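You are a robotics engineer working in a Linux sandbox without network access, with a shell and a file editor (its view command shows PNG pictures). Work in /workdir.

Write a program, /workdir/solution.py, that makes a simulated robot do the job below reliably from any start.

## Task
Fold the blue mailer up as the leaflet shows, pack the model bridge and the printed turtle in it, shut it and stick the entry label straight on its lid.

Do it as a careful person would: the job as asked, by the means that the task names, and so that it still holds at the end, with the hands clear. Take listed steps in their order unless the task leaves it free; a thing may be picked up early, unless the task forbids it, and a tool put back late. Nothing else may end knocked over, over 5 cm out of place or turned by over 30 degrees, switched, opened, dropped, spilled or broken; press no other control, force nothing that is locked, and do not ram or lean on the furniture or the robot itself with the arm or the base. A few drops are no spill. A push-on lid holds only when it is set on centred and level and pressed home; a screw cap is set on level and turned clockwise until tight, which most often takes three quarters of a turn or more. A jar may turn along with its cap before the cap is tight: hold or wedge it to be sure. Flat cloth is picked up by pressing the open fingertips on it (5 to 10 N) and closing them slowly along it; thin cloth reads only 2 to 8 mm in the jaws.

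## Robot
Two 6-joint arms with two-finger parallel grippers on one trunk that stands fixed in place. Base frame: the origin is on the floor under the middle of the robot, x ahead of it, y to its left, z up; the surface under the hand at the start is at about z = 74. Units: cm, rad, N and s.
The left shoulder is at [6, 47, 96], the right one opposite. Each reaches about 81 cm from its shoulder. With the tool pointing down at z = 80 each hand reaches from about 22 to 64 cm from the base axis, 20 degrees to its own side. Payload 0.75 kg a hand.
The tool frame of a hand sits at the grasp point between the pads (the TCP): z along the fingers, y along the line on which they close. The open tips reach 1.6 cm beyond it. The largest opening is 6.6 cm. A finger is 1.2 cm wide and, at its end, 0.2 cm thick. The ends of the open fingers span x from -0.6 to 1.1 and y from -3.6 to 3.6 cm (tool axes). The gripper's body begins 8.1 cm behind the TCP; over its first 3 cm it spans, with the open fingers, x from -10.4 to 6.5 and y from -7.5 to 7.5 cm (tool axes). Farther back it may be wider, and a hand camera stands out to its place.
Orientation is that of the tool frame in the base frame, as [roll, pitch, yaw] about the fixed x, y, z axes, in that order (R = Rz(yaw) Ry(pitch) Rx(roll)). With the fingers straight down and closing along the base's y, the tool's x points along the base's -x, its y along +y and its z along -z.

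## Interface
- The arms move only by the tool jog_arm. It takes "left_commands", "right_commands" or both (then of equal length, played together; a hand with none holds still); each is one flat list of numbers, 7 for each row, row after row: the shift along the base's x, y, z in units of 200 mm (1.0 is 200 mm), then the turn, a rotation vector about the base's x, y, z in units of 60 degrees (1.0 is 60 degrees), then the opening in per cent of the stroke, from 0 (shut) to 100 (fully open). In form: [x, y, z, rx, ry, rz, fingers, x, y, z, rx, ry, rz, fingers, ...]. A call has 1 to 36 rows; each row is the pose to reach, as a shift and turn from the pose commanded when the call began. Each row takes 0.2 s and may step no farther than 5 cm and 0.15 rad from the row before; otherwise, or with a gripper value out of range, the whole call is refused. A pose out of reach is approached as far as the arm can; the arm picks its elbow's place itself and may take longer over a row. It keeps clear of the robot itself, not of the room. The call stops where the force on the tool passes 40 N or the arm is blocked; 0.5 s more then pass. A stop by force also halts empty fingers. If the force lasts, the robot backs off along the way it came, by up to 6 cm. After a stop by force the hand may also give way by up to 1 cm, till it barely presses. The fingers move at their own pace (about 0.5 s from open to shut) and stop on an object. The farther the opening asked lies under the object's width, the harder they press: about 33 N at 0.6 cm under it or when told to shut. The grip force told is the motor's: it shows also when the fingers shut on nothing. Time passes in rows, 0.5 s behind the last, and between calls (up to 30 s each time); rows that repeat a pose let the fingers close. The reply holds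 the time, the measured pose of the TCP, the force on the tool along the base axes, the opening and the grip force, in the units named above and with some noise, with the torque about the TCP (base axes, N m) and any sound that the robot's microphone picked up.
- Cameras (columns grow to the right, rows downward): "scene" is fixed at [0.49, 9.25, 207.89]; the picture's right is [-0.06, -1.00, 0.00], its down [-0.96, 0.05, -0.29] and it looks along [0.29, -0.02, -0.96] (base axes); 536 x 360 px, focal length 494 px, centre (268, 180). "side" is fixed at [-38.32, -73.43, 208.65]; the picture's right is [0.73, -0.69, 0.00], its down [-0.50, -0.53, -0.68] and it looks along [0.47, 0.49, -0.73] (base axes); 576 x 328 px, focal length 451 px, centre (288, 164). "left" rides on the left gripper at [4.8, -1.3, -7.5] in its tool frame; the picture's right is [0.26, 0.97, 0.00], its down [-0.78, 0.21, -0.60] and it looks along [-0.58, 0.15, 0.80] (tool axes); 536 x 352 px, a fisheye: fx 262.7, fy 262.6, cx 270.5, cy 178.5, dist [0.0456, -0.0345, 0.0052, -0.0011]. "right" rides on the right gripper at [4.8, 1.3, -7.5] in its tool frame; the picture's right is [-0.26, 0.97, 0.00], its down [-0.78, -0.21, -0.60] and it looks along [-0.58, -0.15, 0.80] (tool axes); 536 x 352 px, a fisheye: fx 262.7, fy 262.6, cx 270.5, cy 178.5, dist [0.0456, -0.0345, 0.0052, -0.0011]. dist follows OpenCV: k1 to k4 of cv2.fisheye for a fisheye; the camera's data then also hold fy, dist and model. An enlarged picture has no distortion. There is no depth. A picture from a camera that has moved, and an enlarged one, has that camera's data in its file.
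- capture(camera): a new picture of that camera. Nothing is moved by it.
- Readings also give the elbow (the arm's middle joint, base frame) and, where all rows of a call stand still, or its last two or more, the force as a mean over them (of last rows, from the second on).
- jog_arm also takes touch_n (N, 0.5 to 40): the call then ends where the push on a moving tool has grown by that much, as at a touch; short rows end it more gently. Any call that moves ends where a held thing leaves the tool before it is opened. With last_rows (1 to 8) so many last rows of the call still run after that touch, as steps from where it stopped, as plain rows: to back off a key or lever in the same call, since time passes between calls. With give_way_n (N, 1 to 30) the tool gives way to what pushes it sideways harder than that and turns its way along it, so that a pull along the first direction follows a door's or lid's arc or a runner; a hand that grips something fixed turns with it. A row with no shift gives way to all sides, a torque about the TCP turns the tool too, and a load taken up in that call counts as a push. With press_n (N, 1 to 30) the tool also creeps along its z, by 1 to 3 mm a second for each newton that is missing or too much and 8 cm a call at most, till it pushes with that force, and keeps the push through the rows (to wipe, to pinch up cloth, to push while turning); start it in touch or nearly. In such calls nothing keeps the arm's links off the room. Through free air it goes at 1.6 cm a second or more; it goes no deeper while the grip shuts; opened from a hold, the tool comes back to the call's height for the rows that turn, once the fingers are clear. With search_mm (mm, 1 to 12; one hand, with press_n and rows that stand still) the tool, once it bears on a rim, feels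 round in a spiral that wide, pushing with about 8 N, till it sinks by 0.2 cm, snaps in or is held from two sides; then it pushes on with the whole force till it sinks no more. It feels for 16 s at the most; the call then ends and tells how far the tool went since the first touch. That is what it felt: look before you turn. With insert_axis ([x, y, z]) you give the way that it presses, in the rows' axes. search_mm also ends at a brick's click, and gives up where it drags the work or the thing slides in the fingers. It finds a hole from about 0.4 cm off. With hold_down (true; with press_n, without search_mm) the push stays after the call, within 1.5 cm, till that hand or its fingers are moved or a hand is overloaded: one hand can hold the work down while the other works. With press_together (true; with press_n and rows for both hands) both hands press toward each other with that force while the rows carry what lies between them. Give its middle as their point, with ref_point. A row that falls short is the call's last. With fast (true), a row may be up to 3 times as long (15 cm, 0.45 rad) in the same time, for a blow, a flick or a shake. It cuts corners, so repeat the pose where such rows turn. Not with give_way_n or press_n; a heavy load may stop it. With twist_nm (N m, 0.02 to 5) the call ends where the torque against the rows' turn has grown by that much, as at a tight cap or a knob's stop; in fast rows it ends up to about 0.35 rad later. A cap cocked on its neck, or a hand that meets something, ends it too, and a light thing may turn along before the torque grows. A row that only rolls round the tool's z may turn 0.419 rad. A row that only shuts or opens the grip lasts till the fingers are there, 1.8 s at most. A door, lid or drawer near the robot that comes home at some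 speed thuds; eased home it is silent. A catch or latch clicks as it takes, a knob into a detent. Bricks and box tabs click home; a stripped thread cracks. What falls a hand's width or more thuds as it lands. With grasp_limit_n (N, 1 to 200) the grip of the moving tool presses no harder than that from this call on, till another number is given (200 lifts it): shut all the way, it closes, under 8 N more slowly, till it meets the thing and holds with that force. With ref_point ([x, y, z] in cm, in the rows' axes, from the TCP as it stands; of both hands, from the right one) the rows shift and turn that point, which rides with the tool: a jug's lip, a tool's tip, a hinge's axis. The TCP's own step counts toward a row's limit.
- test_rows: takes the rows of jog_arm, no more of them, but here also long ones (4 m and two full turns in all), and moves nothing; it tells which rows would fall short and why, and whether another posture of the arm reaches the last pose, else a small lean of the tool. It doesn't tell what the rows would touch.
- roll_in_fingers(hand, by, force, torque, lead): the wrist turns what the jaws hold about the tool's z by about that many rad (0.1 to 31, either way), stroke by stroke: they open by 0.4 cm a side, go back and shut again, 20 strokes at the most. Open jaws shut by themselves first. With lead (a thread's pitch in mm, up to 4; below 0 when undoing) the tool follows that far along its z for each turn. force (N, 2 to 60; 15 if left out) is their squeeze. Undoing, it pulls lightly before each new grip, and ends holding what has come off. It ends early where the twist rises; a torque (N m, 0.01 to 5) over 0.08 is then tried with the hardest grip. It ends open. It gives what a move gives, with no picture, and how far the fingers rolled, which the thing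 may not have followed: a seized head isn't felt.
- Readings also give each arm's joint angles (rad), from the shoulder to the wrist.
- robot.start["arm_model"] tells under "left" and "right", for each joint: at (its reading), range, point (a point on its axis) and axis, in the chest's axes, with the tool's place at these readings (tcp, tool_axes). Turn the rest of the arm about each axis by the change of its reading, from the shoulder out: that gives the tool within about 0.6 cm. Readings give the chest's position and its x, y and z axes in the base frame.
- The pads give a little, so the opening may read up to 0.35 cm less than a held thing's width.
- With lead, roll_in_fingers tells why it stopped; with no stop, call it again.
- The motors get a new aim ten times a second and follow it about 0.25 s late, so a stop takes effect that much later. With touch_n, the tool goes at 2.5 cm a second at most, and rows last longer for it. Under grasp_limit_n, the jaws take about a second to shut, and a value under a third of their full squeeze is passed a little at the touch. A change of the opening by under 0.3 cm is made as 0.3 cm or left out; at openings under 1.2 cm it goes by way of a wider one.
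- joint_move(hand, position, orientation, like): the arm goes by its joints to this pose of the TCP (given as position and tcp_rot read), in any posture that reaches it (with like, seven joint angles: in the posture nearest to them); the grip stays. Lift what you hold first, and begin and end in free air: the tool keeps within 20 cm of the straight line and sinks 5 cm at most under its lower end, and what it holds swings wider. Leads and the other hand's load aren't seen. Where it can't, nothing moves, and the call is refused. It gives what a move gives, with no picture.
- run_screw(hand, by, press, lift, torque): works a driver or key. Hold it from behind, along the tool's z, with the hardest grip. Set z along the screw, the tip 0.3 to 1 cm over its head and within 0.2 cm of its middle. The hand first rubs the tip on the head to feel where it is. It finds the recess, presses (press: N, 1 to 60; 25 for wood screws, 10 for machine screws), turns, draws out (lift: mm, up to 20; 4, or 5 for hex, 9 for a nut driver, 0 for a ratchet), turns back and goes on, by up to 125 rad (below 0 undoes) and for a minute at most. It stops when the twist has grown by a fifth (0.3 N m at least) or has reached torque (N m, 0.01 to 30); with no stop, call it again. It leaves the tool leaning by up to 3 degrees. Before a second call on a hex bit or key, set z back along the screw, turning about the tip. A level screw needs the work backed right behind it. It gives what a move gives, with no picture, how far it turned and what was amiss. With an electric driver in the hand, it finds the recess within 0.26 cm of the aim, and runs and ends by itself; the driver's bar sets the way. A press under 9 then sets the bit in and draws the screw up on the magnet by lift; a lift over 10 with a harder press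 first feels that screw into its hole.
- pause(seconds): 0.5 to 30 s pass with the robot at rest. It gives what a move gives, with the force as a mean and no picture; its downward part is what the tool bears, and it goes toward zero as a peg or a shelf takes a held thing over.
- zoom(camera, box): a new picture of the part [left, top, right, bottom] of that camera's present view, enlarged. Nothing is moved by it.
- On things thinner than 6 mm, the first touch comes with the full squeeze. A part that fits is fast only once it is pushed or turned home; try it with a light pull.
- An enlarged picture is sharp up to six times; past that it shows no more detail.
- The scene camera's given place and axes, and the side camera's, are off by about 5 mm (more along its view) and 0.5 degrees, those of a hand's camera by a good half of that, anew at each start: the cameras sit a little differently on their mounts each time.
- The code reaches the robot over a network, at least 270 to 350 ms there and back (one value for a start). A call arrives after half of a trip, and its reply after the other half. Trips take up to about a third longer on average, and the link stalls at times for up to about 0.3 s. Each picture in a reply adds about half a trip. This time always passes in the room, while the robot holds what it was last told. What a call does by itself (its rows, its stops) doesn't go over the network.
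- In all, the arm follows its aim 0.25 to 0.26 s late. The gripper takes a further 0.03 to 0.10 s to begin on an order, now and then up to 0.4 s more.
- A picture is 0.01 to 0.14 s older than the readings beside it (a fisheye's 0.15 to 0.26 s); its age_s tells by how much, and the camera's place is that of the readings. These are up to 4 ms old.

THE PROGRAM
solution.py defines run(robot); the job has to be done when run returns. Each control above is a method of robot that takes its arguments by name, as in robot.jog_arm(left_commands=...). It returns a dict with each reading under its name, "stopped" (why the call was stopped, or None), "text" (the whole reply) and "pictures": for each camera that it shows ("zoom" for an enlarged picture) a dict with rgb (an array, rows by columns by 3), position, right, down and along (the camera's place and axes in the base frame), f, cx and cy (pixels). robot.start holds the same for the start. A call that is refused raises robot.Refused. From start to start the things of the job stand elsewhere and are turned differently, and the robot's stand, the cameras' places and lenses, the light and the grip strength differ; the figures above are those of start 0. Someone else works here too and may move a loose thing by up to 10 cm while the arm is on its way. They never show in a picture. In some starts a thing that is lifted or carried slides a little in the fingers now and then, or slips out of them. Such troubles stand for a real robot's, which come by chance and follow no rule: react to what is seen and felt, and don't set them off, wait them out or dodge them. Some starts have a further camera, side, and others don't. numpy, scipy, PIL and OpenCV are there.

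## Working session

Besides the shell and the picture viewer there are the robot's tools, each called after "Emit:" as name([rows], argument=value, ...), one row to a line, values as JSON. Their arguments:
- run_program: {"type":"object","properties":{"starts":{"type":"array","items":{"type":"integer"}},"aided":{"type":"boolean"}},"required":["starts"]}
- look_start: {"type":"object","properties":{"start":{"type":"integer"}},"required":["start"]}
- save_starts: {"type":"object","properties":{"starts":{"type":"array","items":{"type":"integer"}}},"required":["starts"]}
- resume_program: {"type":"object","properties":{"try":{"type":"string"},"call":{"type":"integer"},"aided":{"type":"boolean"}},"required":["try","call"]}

Start 0 reads:
clock: 0.0
left_position: [38.52, 33.94, 100.13]
left_tcp_rot: [3.136, -0.012, 3.14]
left_wrist_force: [-0.7, -0.6, -0.1]
left_torque: [0.01, -0.04, 0.0]
left_finger_gap: 6.6
left_grasp_force: 0.1
left_joint angles: [0.382, -0.002, 0.0, 1.772, 0.0, 1.386, 0.379]
left_elbow: [11.48, 44.79, 126.0]
right_position: [28.65, -3.7, 106.46]
right_tcp_rot: [-3.126, -0.007, -3.138]
right_wrist_force: [0.0, -0.4, -0.6]
right_torque: [-0.01, 0.04, 0.0]
right_finger_gap: 6.6
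right_grasp_force: 0.0
right_joint angles: [1.089, 0.524, 0.0, 0.798, 0.0, 1.838, 1.084]
right_elbow: [15.3, -29.09, 119.02]
chest position: [0.01, -0.0, 95.99]
chest axes: [[1.0, 0.0001, 0.0], [-0.0001, 1.0, 0.0], [0.0, 0.0, 1.0]]
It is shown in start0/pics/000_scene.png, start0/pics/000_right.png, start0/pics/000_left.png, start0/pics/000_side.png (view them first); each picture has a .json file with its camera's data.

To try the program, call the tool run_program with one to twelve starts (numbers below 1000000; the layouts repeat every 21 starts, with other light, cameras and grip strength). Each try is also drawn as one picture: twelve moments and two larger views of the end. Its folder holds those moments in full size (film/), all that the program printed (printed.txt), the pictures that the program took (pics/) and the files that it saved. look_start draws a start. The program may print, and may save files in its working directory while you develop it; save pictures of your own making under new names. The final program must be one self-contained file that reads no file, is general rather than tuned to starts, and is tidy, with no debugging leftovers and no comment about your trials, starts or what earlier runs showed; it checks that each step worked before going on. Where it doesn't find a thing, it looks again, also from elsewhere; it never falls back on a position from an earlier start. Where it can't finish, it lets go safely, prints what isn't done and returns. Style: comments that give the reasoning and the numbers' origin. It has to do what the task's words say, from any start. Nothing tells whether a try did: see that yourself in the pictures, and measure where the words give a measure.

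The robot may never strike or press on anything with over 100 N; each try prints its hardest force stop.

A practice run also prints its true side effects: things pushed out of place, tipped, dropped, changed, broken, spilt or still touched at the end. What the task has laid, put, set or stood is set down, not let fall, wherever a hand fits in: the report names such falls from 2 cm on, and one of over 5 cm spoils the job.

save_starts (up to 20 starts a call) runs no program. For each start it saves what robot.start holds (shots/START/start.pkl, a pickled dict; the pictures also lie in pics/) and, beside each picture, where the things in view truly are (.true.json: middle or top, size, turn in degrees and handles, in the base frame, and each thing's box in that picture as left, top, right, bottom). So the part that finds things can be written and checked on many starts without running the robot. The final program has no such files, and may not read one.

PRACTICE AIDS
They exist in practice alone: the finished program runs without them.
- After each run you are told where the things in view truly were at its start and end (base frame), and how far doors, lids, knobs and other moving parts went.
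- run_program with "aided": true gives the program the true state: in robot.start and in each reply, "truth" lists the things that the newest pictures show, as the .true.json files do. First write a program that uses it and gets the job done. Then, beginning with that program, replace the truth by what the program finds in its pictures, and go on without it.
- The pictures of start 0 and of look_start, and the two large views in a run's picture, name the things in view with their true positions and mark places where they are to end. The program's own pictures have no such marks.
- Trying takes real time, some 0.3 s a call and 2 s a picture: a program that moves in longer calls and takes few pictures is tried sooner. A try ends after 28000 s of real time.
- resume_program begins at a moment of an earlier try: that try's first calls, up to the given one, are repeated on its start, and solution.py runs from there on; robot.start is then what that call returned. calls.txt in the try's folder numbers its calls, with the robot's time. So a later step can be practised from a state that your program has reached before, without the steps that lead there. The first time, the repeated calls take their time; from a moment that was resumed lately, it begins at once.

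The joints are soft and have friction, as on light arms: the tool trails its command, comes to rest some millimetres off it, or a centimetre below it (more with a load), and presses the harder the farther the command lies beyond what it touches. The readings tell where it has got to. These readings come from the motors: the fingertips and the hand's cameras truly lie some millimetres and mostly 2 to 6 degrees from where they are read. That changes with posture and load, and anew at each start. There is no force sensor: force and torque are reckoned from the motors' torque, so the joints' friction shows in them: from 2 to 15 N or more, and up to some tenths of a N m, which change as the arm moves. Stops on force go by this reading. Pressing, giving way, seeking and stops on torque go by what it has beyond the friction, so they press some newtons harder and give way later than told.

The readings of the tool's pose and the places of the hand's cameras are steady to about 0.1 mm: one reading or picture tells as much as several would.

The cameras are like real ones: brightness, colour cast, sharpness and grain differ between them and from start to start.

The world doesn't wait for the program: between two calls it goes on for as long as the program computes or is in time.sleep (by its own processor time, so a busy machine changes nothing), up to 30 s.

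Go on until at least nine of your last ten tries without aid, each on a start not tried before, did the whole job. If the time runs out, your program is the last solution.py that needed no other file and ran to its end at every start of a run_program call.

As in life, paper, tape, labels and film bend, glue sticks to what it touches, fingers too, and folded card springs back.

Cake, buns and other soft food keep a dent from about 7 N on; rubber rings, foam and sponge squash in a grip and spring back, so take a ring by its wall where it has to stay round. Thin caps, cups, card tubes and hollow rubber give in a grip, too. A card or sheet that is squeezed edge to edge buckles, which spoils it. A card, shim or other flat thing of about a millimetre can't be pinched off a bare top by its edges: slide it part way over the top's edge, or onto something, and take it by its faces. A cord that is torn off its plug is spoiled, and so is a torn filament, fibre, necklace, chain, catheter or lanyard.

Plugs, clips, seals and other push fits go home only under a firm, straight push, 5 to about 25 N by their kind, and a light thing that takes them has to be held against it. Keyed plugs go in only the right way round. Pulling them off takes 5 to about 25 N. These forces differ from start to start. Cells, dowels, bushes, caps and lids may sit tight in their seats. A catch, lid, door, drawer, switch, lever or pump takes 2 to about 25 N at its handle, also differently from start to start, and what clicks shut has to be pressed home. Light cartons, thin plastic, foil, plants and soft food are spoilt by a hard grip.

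```bash
cd /workdir; ls -laR . | head -50; for f in start0/pics/*.json; do echo $f; cat $f; echo; done; nproc; free -g; python3 -c "import numpy, scipy, cv2, PIL, sys; print(sys.version, numpy.__version__, scipy.__version__, cv2.__version__, PIL.__version__)"
```

```text
.:
total 16
drwxr-xr-x  4 agent agent 4096 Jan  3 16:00 .
drwxr-xr-x 22 root  root  4096 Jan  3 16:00 ..
drwxr-xr-x  2 agent agent 4096 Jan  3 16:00 pics
drwxr-xr-x  3 agent agent 4096 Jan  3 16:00 start0

./pics:
total 8
drwxr-xr-x 2 agent agent 4096 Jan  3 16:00 .
drwxr-xr-x 4 agent agent 4096 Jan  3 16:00 ..

./start0:
total 12
drwxr-xr-x 3 agent agent 4096 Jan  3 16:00 .
drwxr-xr-x 4 agent agent 4096 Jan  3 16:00 ..
drwxr-xr-x 2 agent agent 4096 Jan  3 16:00 pics

./start0/pics:
total 1124
drwxr-xr-x 2 agent agent   4096 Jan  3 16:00 .
drwxr-xr-x 3 agent agent   4096 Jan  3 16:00 ..
-rw-r--r-- 1 agent agent    272 Jan  1  1970 000_left.json
-rw-r--r-- 1 agent agent 298454 Jan  1  1970 000_left.png
-rw-r--r-- 1 agent agent    274 Jan  1  1970 000_right.json
-rw-r--r-- 1 agent agent 265345 Jan  1  1970 000_right.png
-rw-r--r-- 1 agent agent    194 Jan  1  1970 000_scene.json
-rw-r--r-- 1 agent agent 276717 Jan  1  1970 000_scene.png
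-rw-r--r-- 1 agent agent    198 Jan  1  1970 000_side.json
-rw-r--r-- 1 agent agent 280800 Jan  1  1970 000_side.png
start0/pics/000_left.json
{"position": [33.76, 32.58, 107.71], "right": [-0.2541, 0.9671, 0.0081], "down": [0.784, 0.2011, 0.5873], "along": [0.5664, 0.1556, -0.8093], "f": 262.7, "cx": 270.5, "cy": 178.5, "fy": 262.6, "dist": [0.0456, -0.0345, 0.0052, -0.0011], "model": "fisheye", "age_s": 0.218}
start0/pics/000_right.json
{"position": [23.89, -2.34, 114.02], "right": [0.2519, 0.9676, -0.0173], "down": [0.7816, -0.1928, 0.5932], "along": [0.5706, -0.163, -0.8049], "f": 262.7, "cx": 270.5, "cy": 178.5, "fy": 262.6, "dist": [0.0456, -0.0345, 0.0052, -0.0011], "model": "fisheye", "age_s": 0.179}
start0/pics/000_scene.json
{"position": [0.49, 9.25, 207.89], "right": [-0.0557, -0.9984, 0.0], "down": [-0.9557, 0.0533, -0.2895], "along": [0.2891, -0.0161, -0.9572], "f": 494.5, "cx": 268.0, "cy": 180.0, "age_s": 0.08}
start0/pics/000_side.json
{"position": [-38.32, -73.43, 208.65], "right": [0.7262, -0.6875, 0.0], "down": [-0.5047, -0.5331, -0.6791], "along": [0.4669, 0.4931, -0.7341], "f": 450.6, "cx": 288.0, "cy": 164.0, "age_s": 0.105}
2
               total        used        free      shared  buff/cache   available
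Mem:               3           0           3           0           0           3
Swap:              0           0           0
3.13.15 (main, Aug  5 2026, 12:25:43) [GCC 15.3.0] 2.3.5 1.16.1 4.12.0 12.3.0
```

View /workdir/start0/pics/000_scene.png

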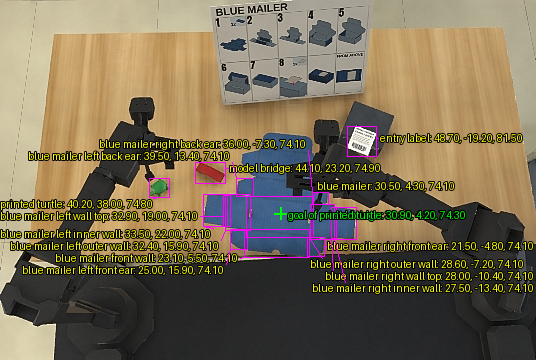

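View /workdir/start0/pics/000_side.png

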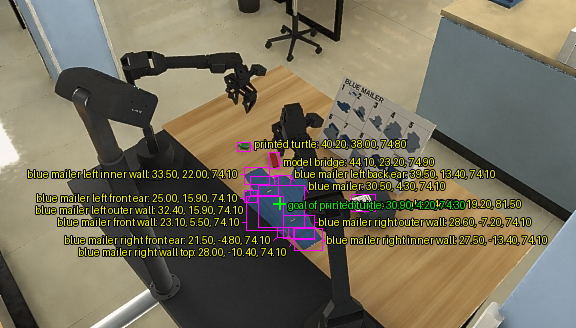

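View /workdir/start0/pics/000_left.png

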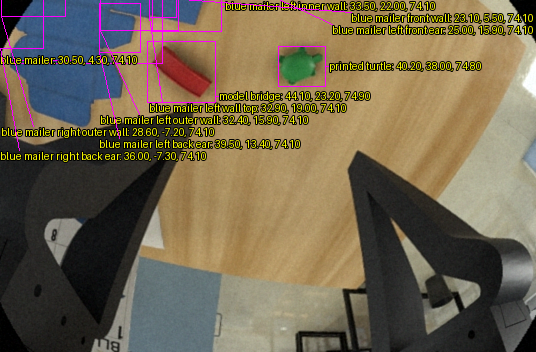

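View /workdir/start0/pics/000_right.png

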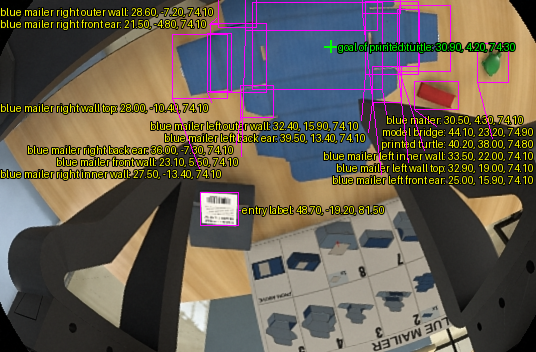

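Emit:
save_starts(starts=[0,1,2,3,4,5,6,7,8,9,10,11,12,13,14,15,16,17,18,19])

```text
shots/0: start.pkl, pics/000_scene.true.json, pics/000_right.true.json, pics/000_left.true.json, pics/000_side.true.json
shots/1: start.pkl, pics/000_scene.true.json, pics/000_right.true.json, pics/000_left.true.json, pics/000_side.true.json
shots/2: start.pkl, pics/000_scene.true.json, pics/000_right.true.json, pics/000_left.true.json, pics/000_side.true.json
shots/3: start.pkl, pics/000_scene.true.json, pics/000_right.true.json, pics/000_left.true.json, pics/000_side.true.json
shots/4: start.pkl, pics/000_scene.true.json, pics/000_right.true.json, pics/000_left.true.json, pics/000_side.true.json
shots/5: start.pkl, pics/000_scene.true.json, pics/000_right.true.json, pics/000_left.true.json, pics/000_side.true.json
shots/6: start.pkl, pics/000_scene.true.json, pics/000_right.true.json, pics/000_left.true.json, pics/000_side.true.json
shots/7: start.pkl, pics/000_scene.true.json, pics/000_right.true.json, pics/000_left.true.json, pics/000_side.true.json
shots/8: start.pkl, pics/000_scene.true.json, pics/000_right.true.json, pics/000_left.true.json, pics/000_side.true.json
shots/9: start.pkl, pics/000_scene.true.json, pics/000_right.true.json, pics/000_left.true.json, pics/000_side.true.json
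shots/10: start.pkl, pics/000_scene.true.json, pics/000_right.true.json, pics/000_left.true.json, pics/000_side.true.json
shots/11: start.pkl, pics/000_scene.true.json, pics/000_right.true.json, pics/000_left.true.json, pics/000_side.true.json
shots/12: start.pkl, pics/000_scene.true.json, pics/000_right.true.json, pics/000_left.true.json, pics/000_side.true.json
shots/13: start.pkl, pics/000_scene.true.json, pics/000_right.true.json, pics/000_left.true.json, pics/000_side.true.json
shots/14: start.pkl, pics/000_scene.true.json, pics/000_right.true.json, pics/000_left.true.json, pics/000_side.true.json
shots/15: start.pkl, pics/000_scene.true.json, pics/000_right.true.json, pics/000_left.true.json, pics/000_side.true.json
shots/16: start.pkl, pics/000_scene.true.json, pics/000_right.true.json, pics/000_left.true.json, pics/000_side.true.json
shots/17: start.pkl, pics/000_scene.true.json, pics/000_right.true.json, pics/000_left.true.json, pics/000_side.true.json
shots/18: start.pkl, pics/000_scene.true.json, pics/000_right.true.json, pics/000_left.true.json, pics/000_side.true.json
shots/19: start.pkl, pics/000_scene.true.json, pics/000_right.true.json, pics/000_left.true.json, pics/000_side.true.json
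```

```bash
cd /workdir; cat > solution.py <<'EOF'
import numpy as np
from PIL import Image
def run(robot):
    s = robot.start
    print(s.keys())
    print(s['text'])
    print(s['arm_model'])
    for t in s.get('truth', []): print(t)
    r = robot.zoom(camera='scene', box=[205,0,375,112])
    print(r['text'])
    print({k:v for k,v in r['pictures']['zoom'].items() if k!='rgb'}, r['pictures']['zoom']['rgb'].shape)
    for b in ([210,5,290,60],[280,5,370,60],[210,50,290,108],[280,50,370,108],[190,120,370,270],[320,95,410,165],[140,150,230,210]):
        robot.zoom(camera='scene', box=b)
    robot.zoom(camera='right', box=[240,210,480,352])
    robot.zoom(camera='right', box=[170,170,270,260])
    robot.zoom(camera='side', box=[320,70,450,190])
    robot.zoom(camera='side', box=[320,170,420,240])
EOF
```

```text
(no output)
```

Emit:
run_program(starts=[0], aided=true)

```text
start 0: the program ran to its end; ended at 6 s after 12 calls; force stops 0; side effects: none; picture: runs/002_start0/film.png
truly, at the start (base frame, cm): blue mailer middle [30.5, 4.3, 74.1], turned -100.0 degrees; model bridge middle [44.1, 23.2, 74.9], turned -120.0 degrees; blue mailer inside top [30.9, 4.2, 74.3], turned -100.0 degrees; printed turtle middle [40.2, 38.0, 74.8], turned 129.0 degrees; entry label middle [48.7, -19.2, 81.5], turned -116.0 degrees; blue mailer left inner wall middle [33.5, 22.0, 74.1], turned to -0.0 degrees (shut 90.0, open 0.0); blue mailer left wall top middle [32.9, 19.0, 74.1], turned to -0.0 degrees (shut 90.0, open 0.0); blue mailer left outer wall middle [32.4, 15.9, 74.1], turned to -0.0 degrees (shut 90.0, open 0.0); blue mailer right outer wall middle [28.6, -7.2, 74.1], turned to -0.0 degrees (shut 90.0, open 0.0); blue mailer left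 back ear middle [39.5, 13.4, 74.1], turned to 0.0 degrees (shut 90.0, open 0.0); blue mailer right front ear middle [21.5, -4.8, 74.1], turned to -0.0 degrees (shut 90.0, open 0.0); blue mailer right wall top middle [28.0, -10.4, 74.1], turned to -0.0 degrees (shut 90.0, open 0.0); blue mailer right back ear middle [36.0, -7.3, 74.1], turned to 0.0 degrees (shut 90.0, open 0.0); blue mailer front wall middle [23.1, 5.5, 74.1], turned to 0.0 degrees (shut 90.0, open 0.0); blue mailer right inner wall middle [27.5, -13.4, 74.1], turned to -0.0 degrees (shut 90.0, open 0.0); blue mailer left front ear middle [25.0, 15.9, 74.1], turned to -0.0 degrees (shut 90.0, open 0.0)
truly, at the end (base frame, cm): blue mailer middle [30.5, 4.3, 74.1], turned -100.0 degrees; model bridge middle [44.1, 23.2, 74.9], turned -120.0 degrees; blue mailer inside top [30.9, 4.2, 74.3], turned -100.0 degrees; printed turtle middle [40.2, 38.0, 74.8], turned 129.0 degrees; entry label middle [48.7, -19.2, 81.5], turned -116.0 degrees; blue mailer left inner wall middle [33.5, 22.0, 74.1], turned to -0.0 degrees (shut 90.0, open 0.0); blue mailer left wall top middle [32.9, 19.0, 74.1], turned to -0.0 degrees (shut 90.0, open 0.0); blue mailer left outer wall middle [32.4, 15.9, 74.1], turned to -0.0 degrees (shut 90.0, open 0.0); blue mailer right outer wall middle [28.6, -7.2, 74.1], turned to -0.0 degrees (shut 90.0, open 0.0); blue mailer left back ear middle [39.5, 13.4, 74.1], turned to 0.0 degrees (shut 90.0, open 0.0); blue mailer right front ear middle [21.5, -4.8, 74.1], turned to -0.0 degrees (shut 90.0, open 0.0); blue mailer right wall top middle [28.0, -10.4, 74.1], turned to -0.0 degrees (shut 90.0, open 0.0); blue mailer right back ear middle [36.0, -7.3, 74.1], turned to 0.0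 degrees (shut 90.0, open 0.0); blue mailer front wall middle [23.1, 5.5, 74.1], turned to 0.0 degrees (shut 90.0, open 0.0); blue mailer right inner wall middle [27.5, -13.4, 74.1], turned to -0.0 degrees (shut 90.0, open 0.0); blue mailer left front ear middle [25.0, 15.9, 74.1], turned to -0.0 degrees (shut 90.0, open 0.0)
truly, parts that move: blue mailer left inner wall turns from 90 (shut) to 0 (open) degrees: -0 at the start, -0 to -0 on the way, -0 at the end; blue mailer left wall top turns from 90 (shut) to 0 (open) degrees: -0 at the start, -0 to -0 on the way, -0 at the end; blue mailer left outer wall turns from 90 (shut) to 0 (open) degrees: -0 at the start, -0 to -0 on the way, -0 at the end; blue mailer right outer wall turns from 90 (shut) to 0 (open) degrees: -0 at the start, -0 to -0 on the way, -0 at the end; blue mailer left back ear turns from 90 (shut) to 0 (open) degrees: 0 at the start, 0 to 0 on the way, 0 at the end; blue mailer right front ear turns from 90 (shut) to 0 (open) degrees: -0 at the start, -0 to -0 on the way, -0 at the end; blue mailer right wall top turns from 90 (shut) to 0 (open) degrees: -0 at the start, -0 to -0 on the way, -0 at the end; blue mailer right back ear turns from 90 (shut) to 0 (open) degrees: 0 at the start, 0 to 0 on the way, 0 at the end
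': 'blue mailer left inner wall', 'centre': [33.5, 22.0, 74.1], 'handles': [[33.8, 24.1, 74.1]], 'moves': 'turns', 'axis': [0.99, -0.17, 0.0], 'pivot': [33.0, 19.3, 74.1], 'now': -0.0, 'shut_open': [90.0, 0.0]}
{'name': 'blue mailer left wall top', 'centre': [32.9, 19.0, 74.1], 'moves': 'turns', 'axis': [0.99, -0.17, 0.0], 'pivot': [32.9, 18.6, 74.1], 'now': -0.0, 'shut_open': [90.0, 0.0]}
{'name': 'blue mailer left outer wall', 'centre': [32.4, 15.9, 74.1], 'moves': 'turns', 'axis': [0.99, -0.17, 0.0], 'pivot': [31.9, 13.0, 74.1], 'now': -0.0, 'shut_open': [90.0, 0.0]}
{'name': 'blue mailer right outer wall', 'centre': [28.6, -7.2, 74.1], 'moves': 'turns', 'axis': [-0.99, 0.17, 0.0], 'pivot': [29.0, -4.4, 74.1], 'now': -0.0, 'shut_open': [90.0, 0.0]}
{'name': 'blue mailer left back ear', 'centre': [39.5, 13.4, 74.1], 'handles': [[39.3, 14.9, 74.1]], 'moves': 'turns', 'axis': [0.99, -0.17, 0.0], 'pivot': [39.4, 11.4, 74.1], 'now': 0.0, 'shut_open': [90.0, 0.0]}
{'name': 'blue mailer right front ear', 'centre': [21.5, -4.8, 74.1], 'handles': [[21.6, -6.3, 74.1]], 'moves': 'turns', 'axis': [-0.99, 0.17, 0.0], 'pivot': [21.6, -2.8, 74.1], 'now': -0.0, 'shut_open': [90.0, 0.0]}
{'name': 'blue mailer right wall top', 'centre': [28.0, -10.4, 74.1], 'moves': 'turns', 'axis': [-0.99, 0.17, 0.0], 'pivot': [28.1, -10.0, 74.1], 'now': -0.0, 'shut_open': [90.0, 0.0]}
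{'name': 'blue mailer right back ear', 'centre': [36.0, -7.3, 74.1], 'handles': [[35.4, -8.6, 74.1]], 'moves': 'turns', 'axis': [-0.99, 0.17, 0.0], 'pivot': [36.6, -5.3, 74.1], 'now': 0.0, 'shut_open': [90.0, 0.0]}
{'name': 'blue mailer front wall', 'centre': [23.1, 5.5, 74.1], 'moves': 'turns', 'axis': [0.17, 0.99, 0.0], 'pivot': [25.9, 5.1, 74.1], 'now': 0.0, 'shut_open': [90.0, 0.0]}
{'name': 'blue mailer right inner wall', 'centre': [27.5, -13.4, 74.1], 'handles': [[27.2, -15.4, 74.1]], 'moves': 'turns', 'axis': [-0.99, 0.17, 0.0], 'pivot': [28.0, -10.7, 74.1], 'now': -0.0, 'shut_open': [90.0, 0.0]}
{'name': 'blue mailer left front ear', 'centre': [25.0, 15.9, 74.1], 'handles': [[25.6, 17.2, 74.1]], 'moves': 'turns', 'axis': [0.99, -0.17, 0.0], 'pivot': [24.4, 13.9, 74.1], 'now': -0.0, 'shut_open': [90.0, 0.0]}
3.15 times; it has an f, cx and cy of its own
{'position': array([  0.49,   9.25, 207.89]), 'right': array([-0.0557, -0.9984,  0.    ]), 'down': array([-0.9557,  0.0533, -0.2895]), 'along': array([ 0.2891, -0.0161, -0.9572]), 'f': 1559.3, 'cx': 198.6, 'cy': 567.5, 'age_s': 0.045} (360, 536, 3)
```

```bash
cd /workdir; ls -R runs | head -60; cat runs/002_start0/printed.txt | cut -c1-2500; cat runs/002_start0/calls.txt
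```

```text
runs:
002_start0

runs/002_start0:
calls.txt
film
film.png
pics
printed.txt
solution.py

runs/002_start0/film:
00_0s.png
01_0s.png
02_0s.png
03_5s.png
04_5s.png
05_5s.png
06_5s.png
07_5s.png
08_5s.png
09_6s.png
10_6s.png
11_6s.png

runs/002_start0/pics:
000_left.json
000_left.png
000_right.json
000_right.png
000_scene.json
000_scene.png
000_side.json
000_side.png
001_zoom.json
001_zoom.png
002_zoom.json
002_zoom.png
003_zoom.json
003_zoom.png
004_zoom.json
004_zoom.png
005_zoom.json
005_zoom.png
006_zoom.json
006_zoom.png
007_zoom.json
007_zoom.png
008_zoom.json
008_zoom.png
009_zoom.json
009_zoom.png
010_zoom.json
010_zoom.png
012_zoom.json
012_zoom.png
013_zoom.json
013_zoom.png
dict_keys(['stopped', 'text', 'clock', 'left_position', 'left_tcp_rot', 'left_wrist_force', 'left_torque', 'left_finger_gap', 'left_grasp_force', 'left_joint angles', 'left_elbow', 'right_position', 'right_tcp_rot', 'right_wrist_force', 'right_torque', 'right_finger_gap', 'right_grasp_force', 'right_joint angles', 'right_elbow', 'chest position', 'chest axes', 'truth', 'pictures', 'arm_model'])
clock: 0.0
left_position: [38.52, 33.94, 100.13]
left_tcp_rot: [3.136, -0.012, 3.14]
left_wrist_force: [-0.7, -0.6, -0.1]
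left_torque: [0.01, -0.04, 0.0]
left_finger_gap: 6.6
left_grasp_force: 0.1
left_joint angles: [0.382, -0.002, 0.0, 1.772, 0.0, 1.386, 0.379]
left_elbow: [11.48, 44.79, 126.0]
right_position: [28.65, -3.7, 106.46]
right_tcp_rot: [-3.126, -0.007, -3.138]
right_wrist_force: [0.0, -0.4, -0.6]
right_torque: [-0.01, 0.04, 0.0]
right_finger_gap: 6.6
right_grasp_force: 0.0
right_joint angles: [1.089, 0.524, 0.0, 0.798, 0.0, 1.838, 1.084]
right_elbow: [15.3, -29.09, 119.02]
chest position: [0.01, -0.0, 95.99]
chest axes: [[1.0, 0.0001, 0.0], [-0.0001, 1.0, 0.0], [0.0, 0.0, 1.0]]
{'left': {'at': [0.38135, -0.00192, 0.0, 1.77099, 0.00017, 1.38632, 0.37874], 'range': [[-3.05433, 3.05433], [-1.81514, 1.22173], [0.0, 0.0], [0.03491, 3.10669], [-3.05433, 3.05433], [-1.8326, 2.19911], [-3.05433, 3.05433]], 'point': [[6.0, 47.0, -4.8], [6.0, 47.0, 0.0], [6.0, 47.0, 0.0], [11.47, 44.81, 30.01], [29.67, 37.51, 26.07], [38.77, 33.86, 24.1], [38.64, 33.91, 13.63]], 'axis': [[0.0, 0.0, -1.0], [0.3722, 0.9281, 0.0], [0.0, 0.0, 0.0], [0.3722, 0.9281, 0.0], [-0.91, 0.365, 0.1969], [0.3722, 0.9281, -0.0001], [0.0129, -0.005, 0.9999]], 'slides': [False, False, False, False, False, False, False], 'tcp': [38.52, 33.96, 4.13], 'tool_axes': [[-0.9999, 0.0019, 0.0121], [0.002, 1.0, 0.005], [-0.0121, 0.005, -0.9999]]}, 'right': {'at': [1.08943, 0.5236, 0.0, 0.79674, 0.0, 1.83836, 1.0842], 'range': [[-3.05433, 3.05433], [-1.81514, 1.22173], [0.0, 0.0], [0.03491, 3.10669], [-3.05433, 3.05433], [-1.8326, 2.19911], [-3.05433, 3.05433]], 'point': [[6.0, -47.0, -4.81], [6.0, -47.0, 0.0], [6.0, -47.0, 0.0], [15.33, -29.13, 23.0], [24.31, -11.96, 27.96], [28.79, -3.37, 30.44], [28.71, -3.53, 19.96]], 'axis': [[0.0, 0.0, 1.0], [-0.8863, 0.463, 0.0], [0.0, 0.0, 0.0], [-0.8863, 0.463, 0.0], [0.4486, 0.8587, 0.2478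], [-0.8863, 0.463, 0.0], [-0.008, -0.0152, -0.9999]], 'slides': [False, False, False, False, False, False, False], 'tcp': [28.64, -3.68, 10.47], 'tool_axes': [[-1.0, -0.0043, 0.0072], [-0.0044, 0.9999, -0.0152], [-0.0072, -0.0152, -0.9999]]}}
{'name': 'blue mailer', 'centre': [30.5, 4.3, 74.1], 'size': [17.6, 9.3, 0.3], 'yaw': -100.0, 'tilt': 0, 'foot_top_z': [74.0, 74.3]}
{'name': 'model bridge', 'centre': [44.1, 23.2, 74.9], 'size': [8.0, 2.6, 1.8], 'yaw': -120.0, 'tilt': 0, 'foot_top_z': [74.0, 75.8]}
{'name': 'blue mailer inside', 'top': [30.9, 4.2, 74.3], 'size': [13.2, 6.6], 'yaw': -100.0}
{'name': 'printed turtle', 'centre': [40.2, 38.0, 74.8], 'size': [5.5, 4.2, 1.7], 'yaw': 129.0, 'tilt': 0, 'foot_top_z': [74.0, 75.7]}
{'name': 'entry label', 'centre': [48.7, -19.2, 81.5], 'size': [6.0, 7.0, 0.0], 'yaw': -116.0, 'tilt': 0, 'foot_top_z': [81.5, 81.6]}
{'name': 'blue mailer left inner wall', 'centre': [33.5, 22.0, 74.1], 'handles': [[33.8, 24.1, 74.1]], 'moves': 'turns', 'axis': [0.99, -0.17, 0.0], 'pivot': [33.0, 19.3, 74.1], 'now': -0.0, 'shut_open': [90.0, 0.0]}
{'name': 'blue mailer left wall top', 'centre': [32.9, 19.0, 74.1], 'moves': 'turns', 'axis': [0.99, -0.17, 0.0], 'pivot': [32.9, 18.6, 74.1], 'now': -0.0, 'shut_open': [90.0, 0.0]}
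{'name': 'blue mailer left outer wall', 'centre': [32.4, 15.9, 74.1], 'moves': 'turns', 'axis': [0.99, -0.17, 0.0], 'pivot': [31.9, 13.0, 74.1], 'now': -0.0, 'shut_open': [90.0, 0.0]}
{'name': 'blue mailer right outer wall', 'centre': [28.6, -7.2, 74.1], 'moves': 'turns', 'axis': [-0.99, 0.17, 0.0], 'pivot': [29.0, -4.4, 74.1], 'now': -0.0, 'shut_open': [90.0, 0.0]}
{'name': 'blue mailer left back ear', 'centre': [39.5, 13.4, 74.1], 'handles': [[39.3, 14.9, 74.1]], 'moves': 'turns', 'axis': [0.99, -0.17, 0.0], 'pivot': [39.4, 11.4, 74.1], 'now': 0.0, 'shut_open': [90.0, 0.0]}
{'name': 'blue mailer right front ear', 'centre': [21.5, -4.8, 74.1], 'handles': [[21.6, -6.3, 74.1]], 'moves': 'turns', 'axis': [-0.99, 0.17, 0.0], 'pivot': [21.6, -2.8, 74.1], 'now': -0.0, 'shut_open': [90.0, 0.0]}
{'name': 'blue mailer right wall top', 'centre': [28.0, -10.4, 74.1], 'moves': 'turns', 'axis': [-0.99, 0.17, 0.0], 'pivot': [28.1, -10.0, 74.1], 'now': -0.0, 'shut_open': [90.0, 0.0]}
{'name': 'blue mailer right back ear', 'centre': [36.0, -7.3, 74.1], 'handles': [[35.4, -8.6, 74.1]], 'moves': 'turns', 'axis': [-0.99, 0.17, 0.0], 'pivot': [36.6, -5.3, 74.1], 'now': 0.0, 'shut_open': [90.0, 0.0]}
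{'name': 'blue mailer front wall', 'centre': [23.1, 5.5, 74.1], 'moves': 'turns', 'axis': [0.17, 0.99, 0.0], 'pivot': [25.9, 5.1, 74.1], 'now': 0.0, 'shut_open': [90.0, 0.0]}
{'name': 'blue mailer right inner wall', 'centre': [27.5, -13.4, 74.1], 'handles': [[27.2, -15.4, 74.1]], 'moves': 'turns', 'axis': [-0.99, 0.17, 0.0], 'pivot': [28.0, -10.7, 74.1], 'now': -0.0, 'shut_open': [90.0, 0.0]}
{'name': 'blue mailer left front ear', 'centre': [25.0, 15.9, 74.1], 'handles': [[25.6, 17.2, 74.1]], 'moves': 'turns', 'axis': [0.99, -0.17, 0.0], 'pivot': [24.4, 13.9, 74.1], 'now': -0.0, 'shut_open': [90.0, 0.0]}
3.15 times; it has an f, cx and cy of its own
{'position': array([  0.49,   9.25, 207.89]), 'right': array([-0.0557, -0.9984,  0.    ]), 'down': array([-0.9557,  0.0533, -0.2895]), 'along': array([ 0.2891, -0.0161, -0.9572]), 'f': 1559.3, 'cx': 198.6, 'cy': 567.5, 'age_s': 0.045} (360, 536, 3)
1 0.2 s zoom
2 0.7 s zoom
3 1.3 s zoom
4 1.8 s zoom
5 2.3 s zoom
6 2.8 s zoom
7 3.4 s zoom
8 4.0 s zoom
9 4.6 s zoom
10 5.1 s zoom
11 5.6 s zoom
12 6.2 s zoom
```

```bash
cd /workdir; cat > mont.py <<'EOF'
import sys
from PIL import Image, ImageDraw
def mont(files, out, cols=2, scale=1.0, label=True):
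    ims=[Image.open(f).convert('RGB') for f in files]
    ims=[i.resize((int(i.width*scale),int(i.height*scale)),Image.LANCZOS) for i in ims]
    w=max(i.width for i in ims); h=max(i.height for i in ims)
    rows=(len(ims)+cols-1)//cols
    M=Image.new('RGB',(w*cols,h*rows))
    for k,i in enumerate(ims):
        if label: ImageDraw.Draw(i).text((3,3),'/'.join(files[k].split('/')[-3::2]),fill=(255,255,0))
        M.paste(i,((k%cols)*w,(k//cols)*h))
    M.save(out)
if __name__=='__main__':
    mont(sys.argv[4:], sys.argv[1], int(sys.argv[2]), float(sys.argv[3]))
EOF
P=runs/002_start0/pics; python3 mont.py /tmp/a.png 2 1.5 $P/002_zoom.png $P/003_zoom.png $P/004_zoom.png $P/005_zoom.png;  python3 mont.py /tmp/b.png 2 1.5 $P/006_zoom.png $P/007_zoom.png $P/008_zoom.png $P/009_zoom.png $P/010_zoom.png $P/013_zoom.png
```

```text
(no output)
```

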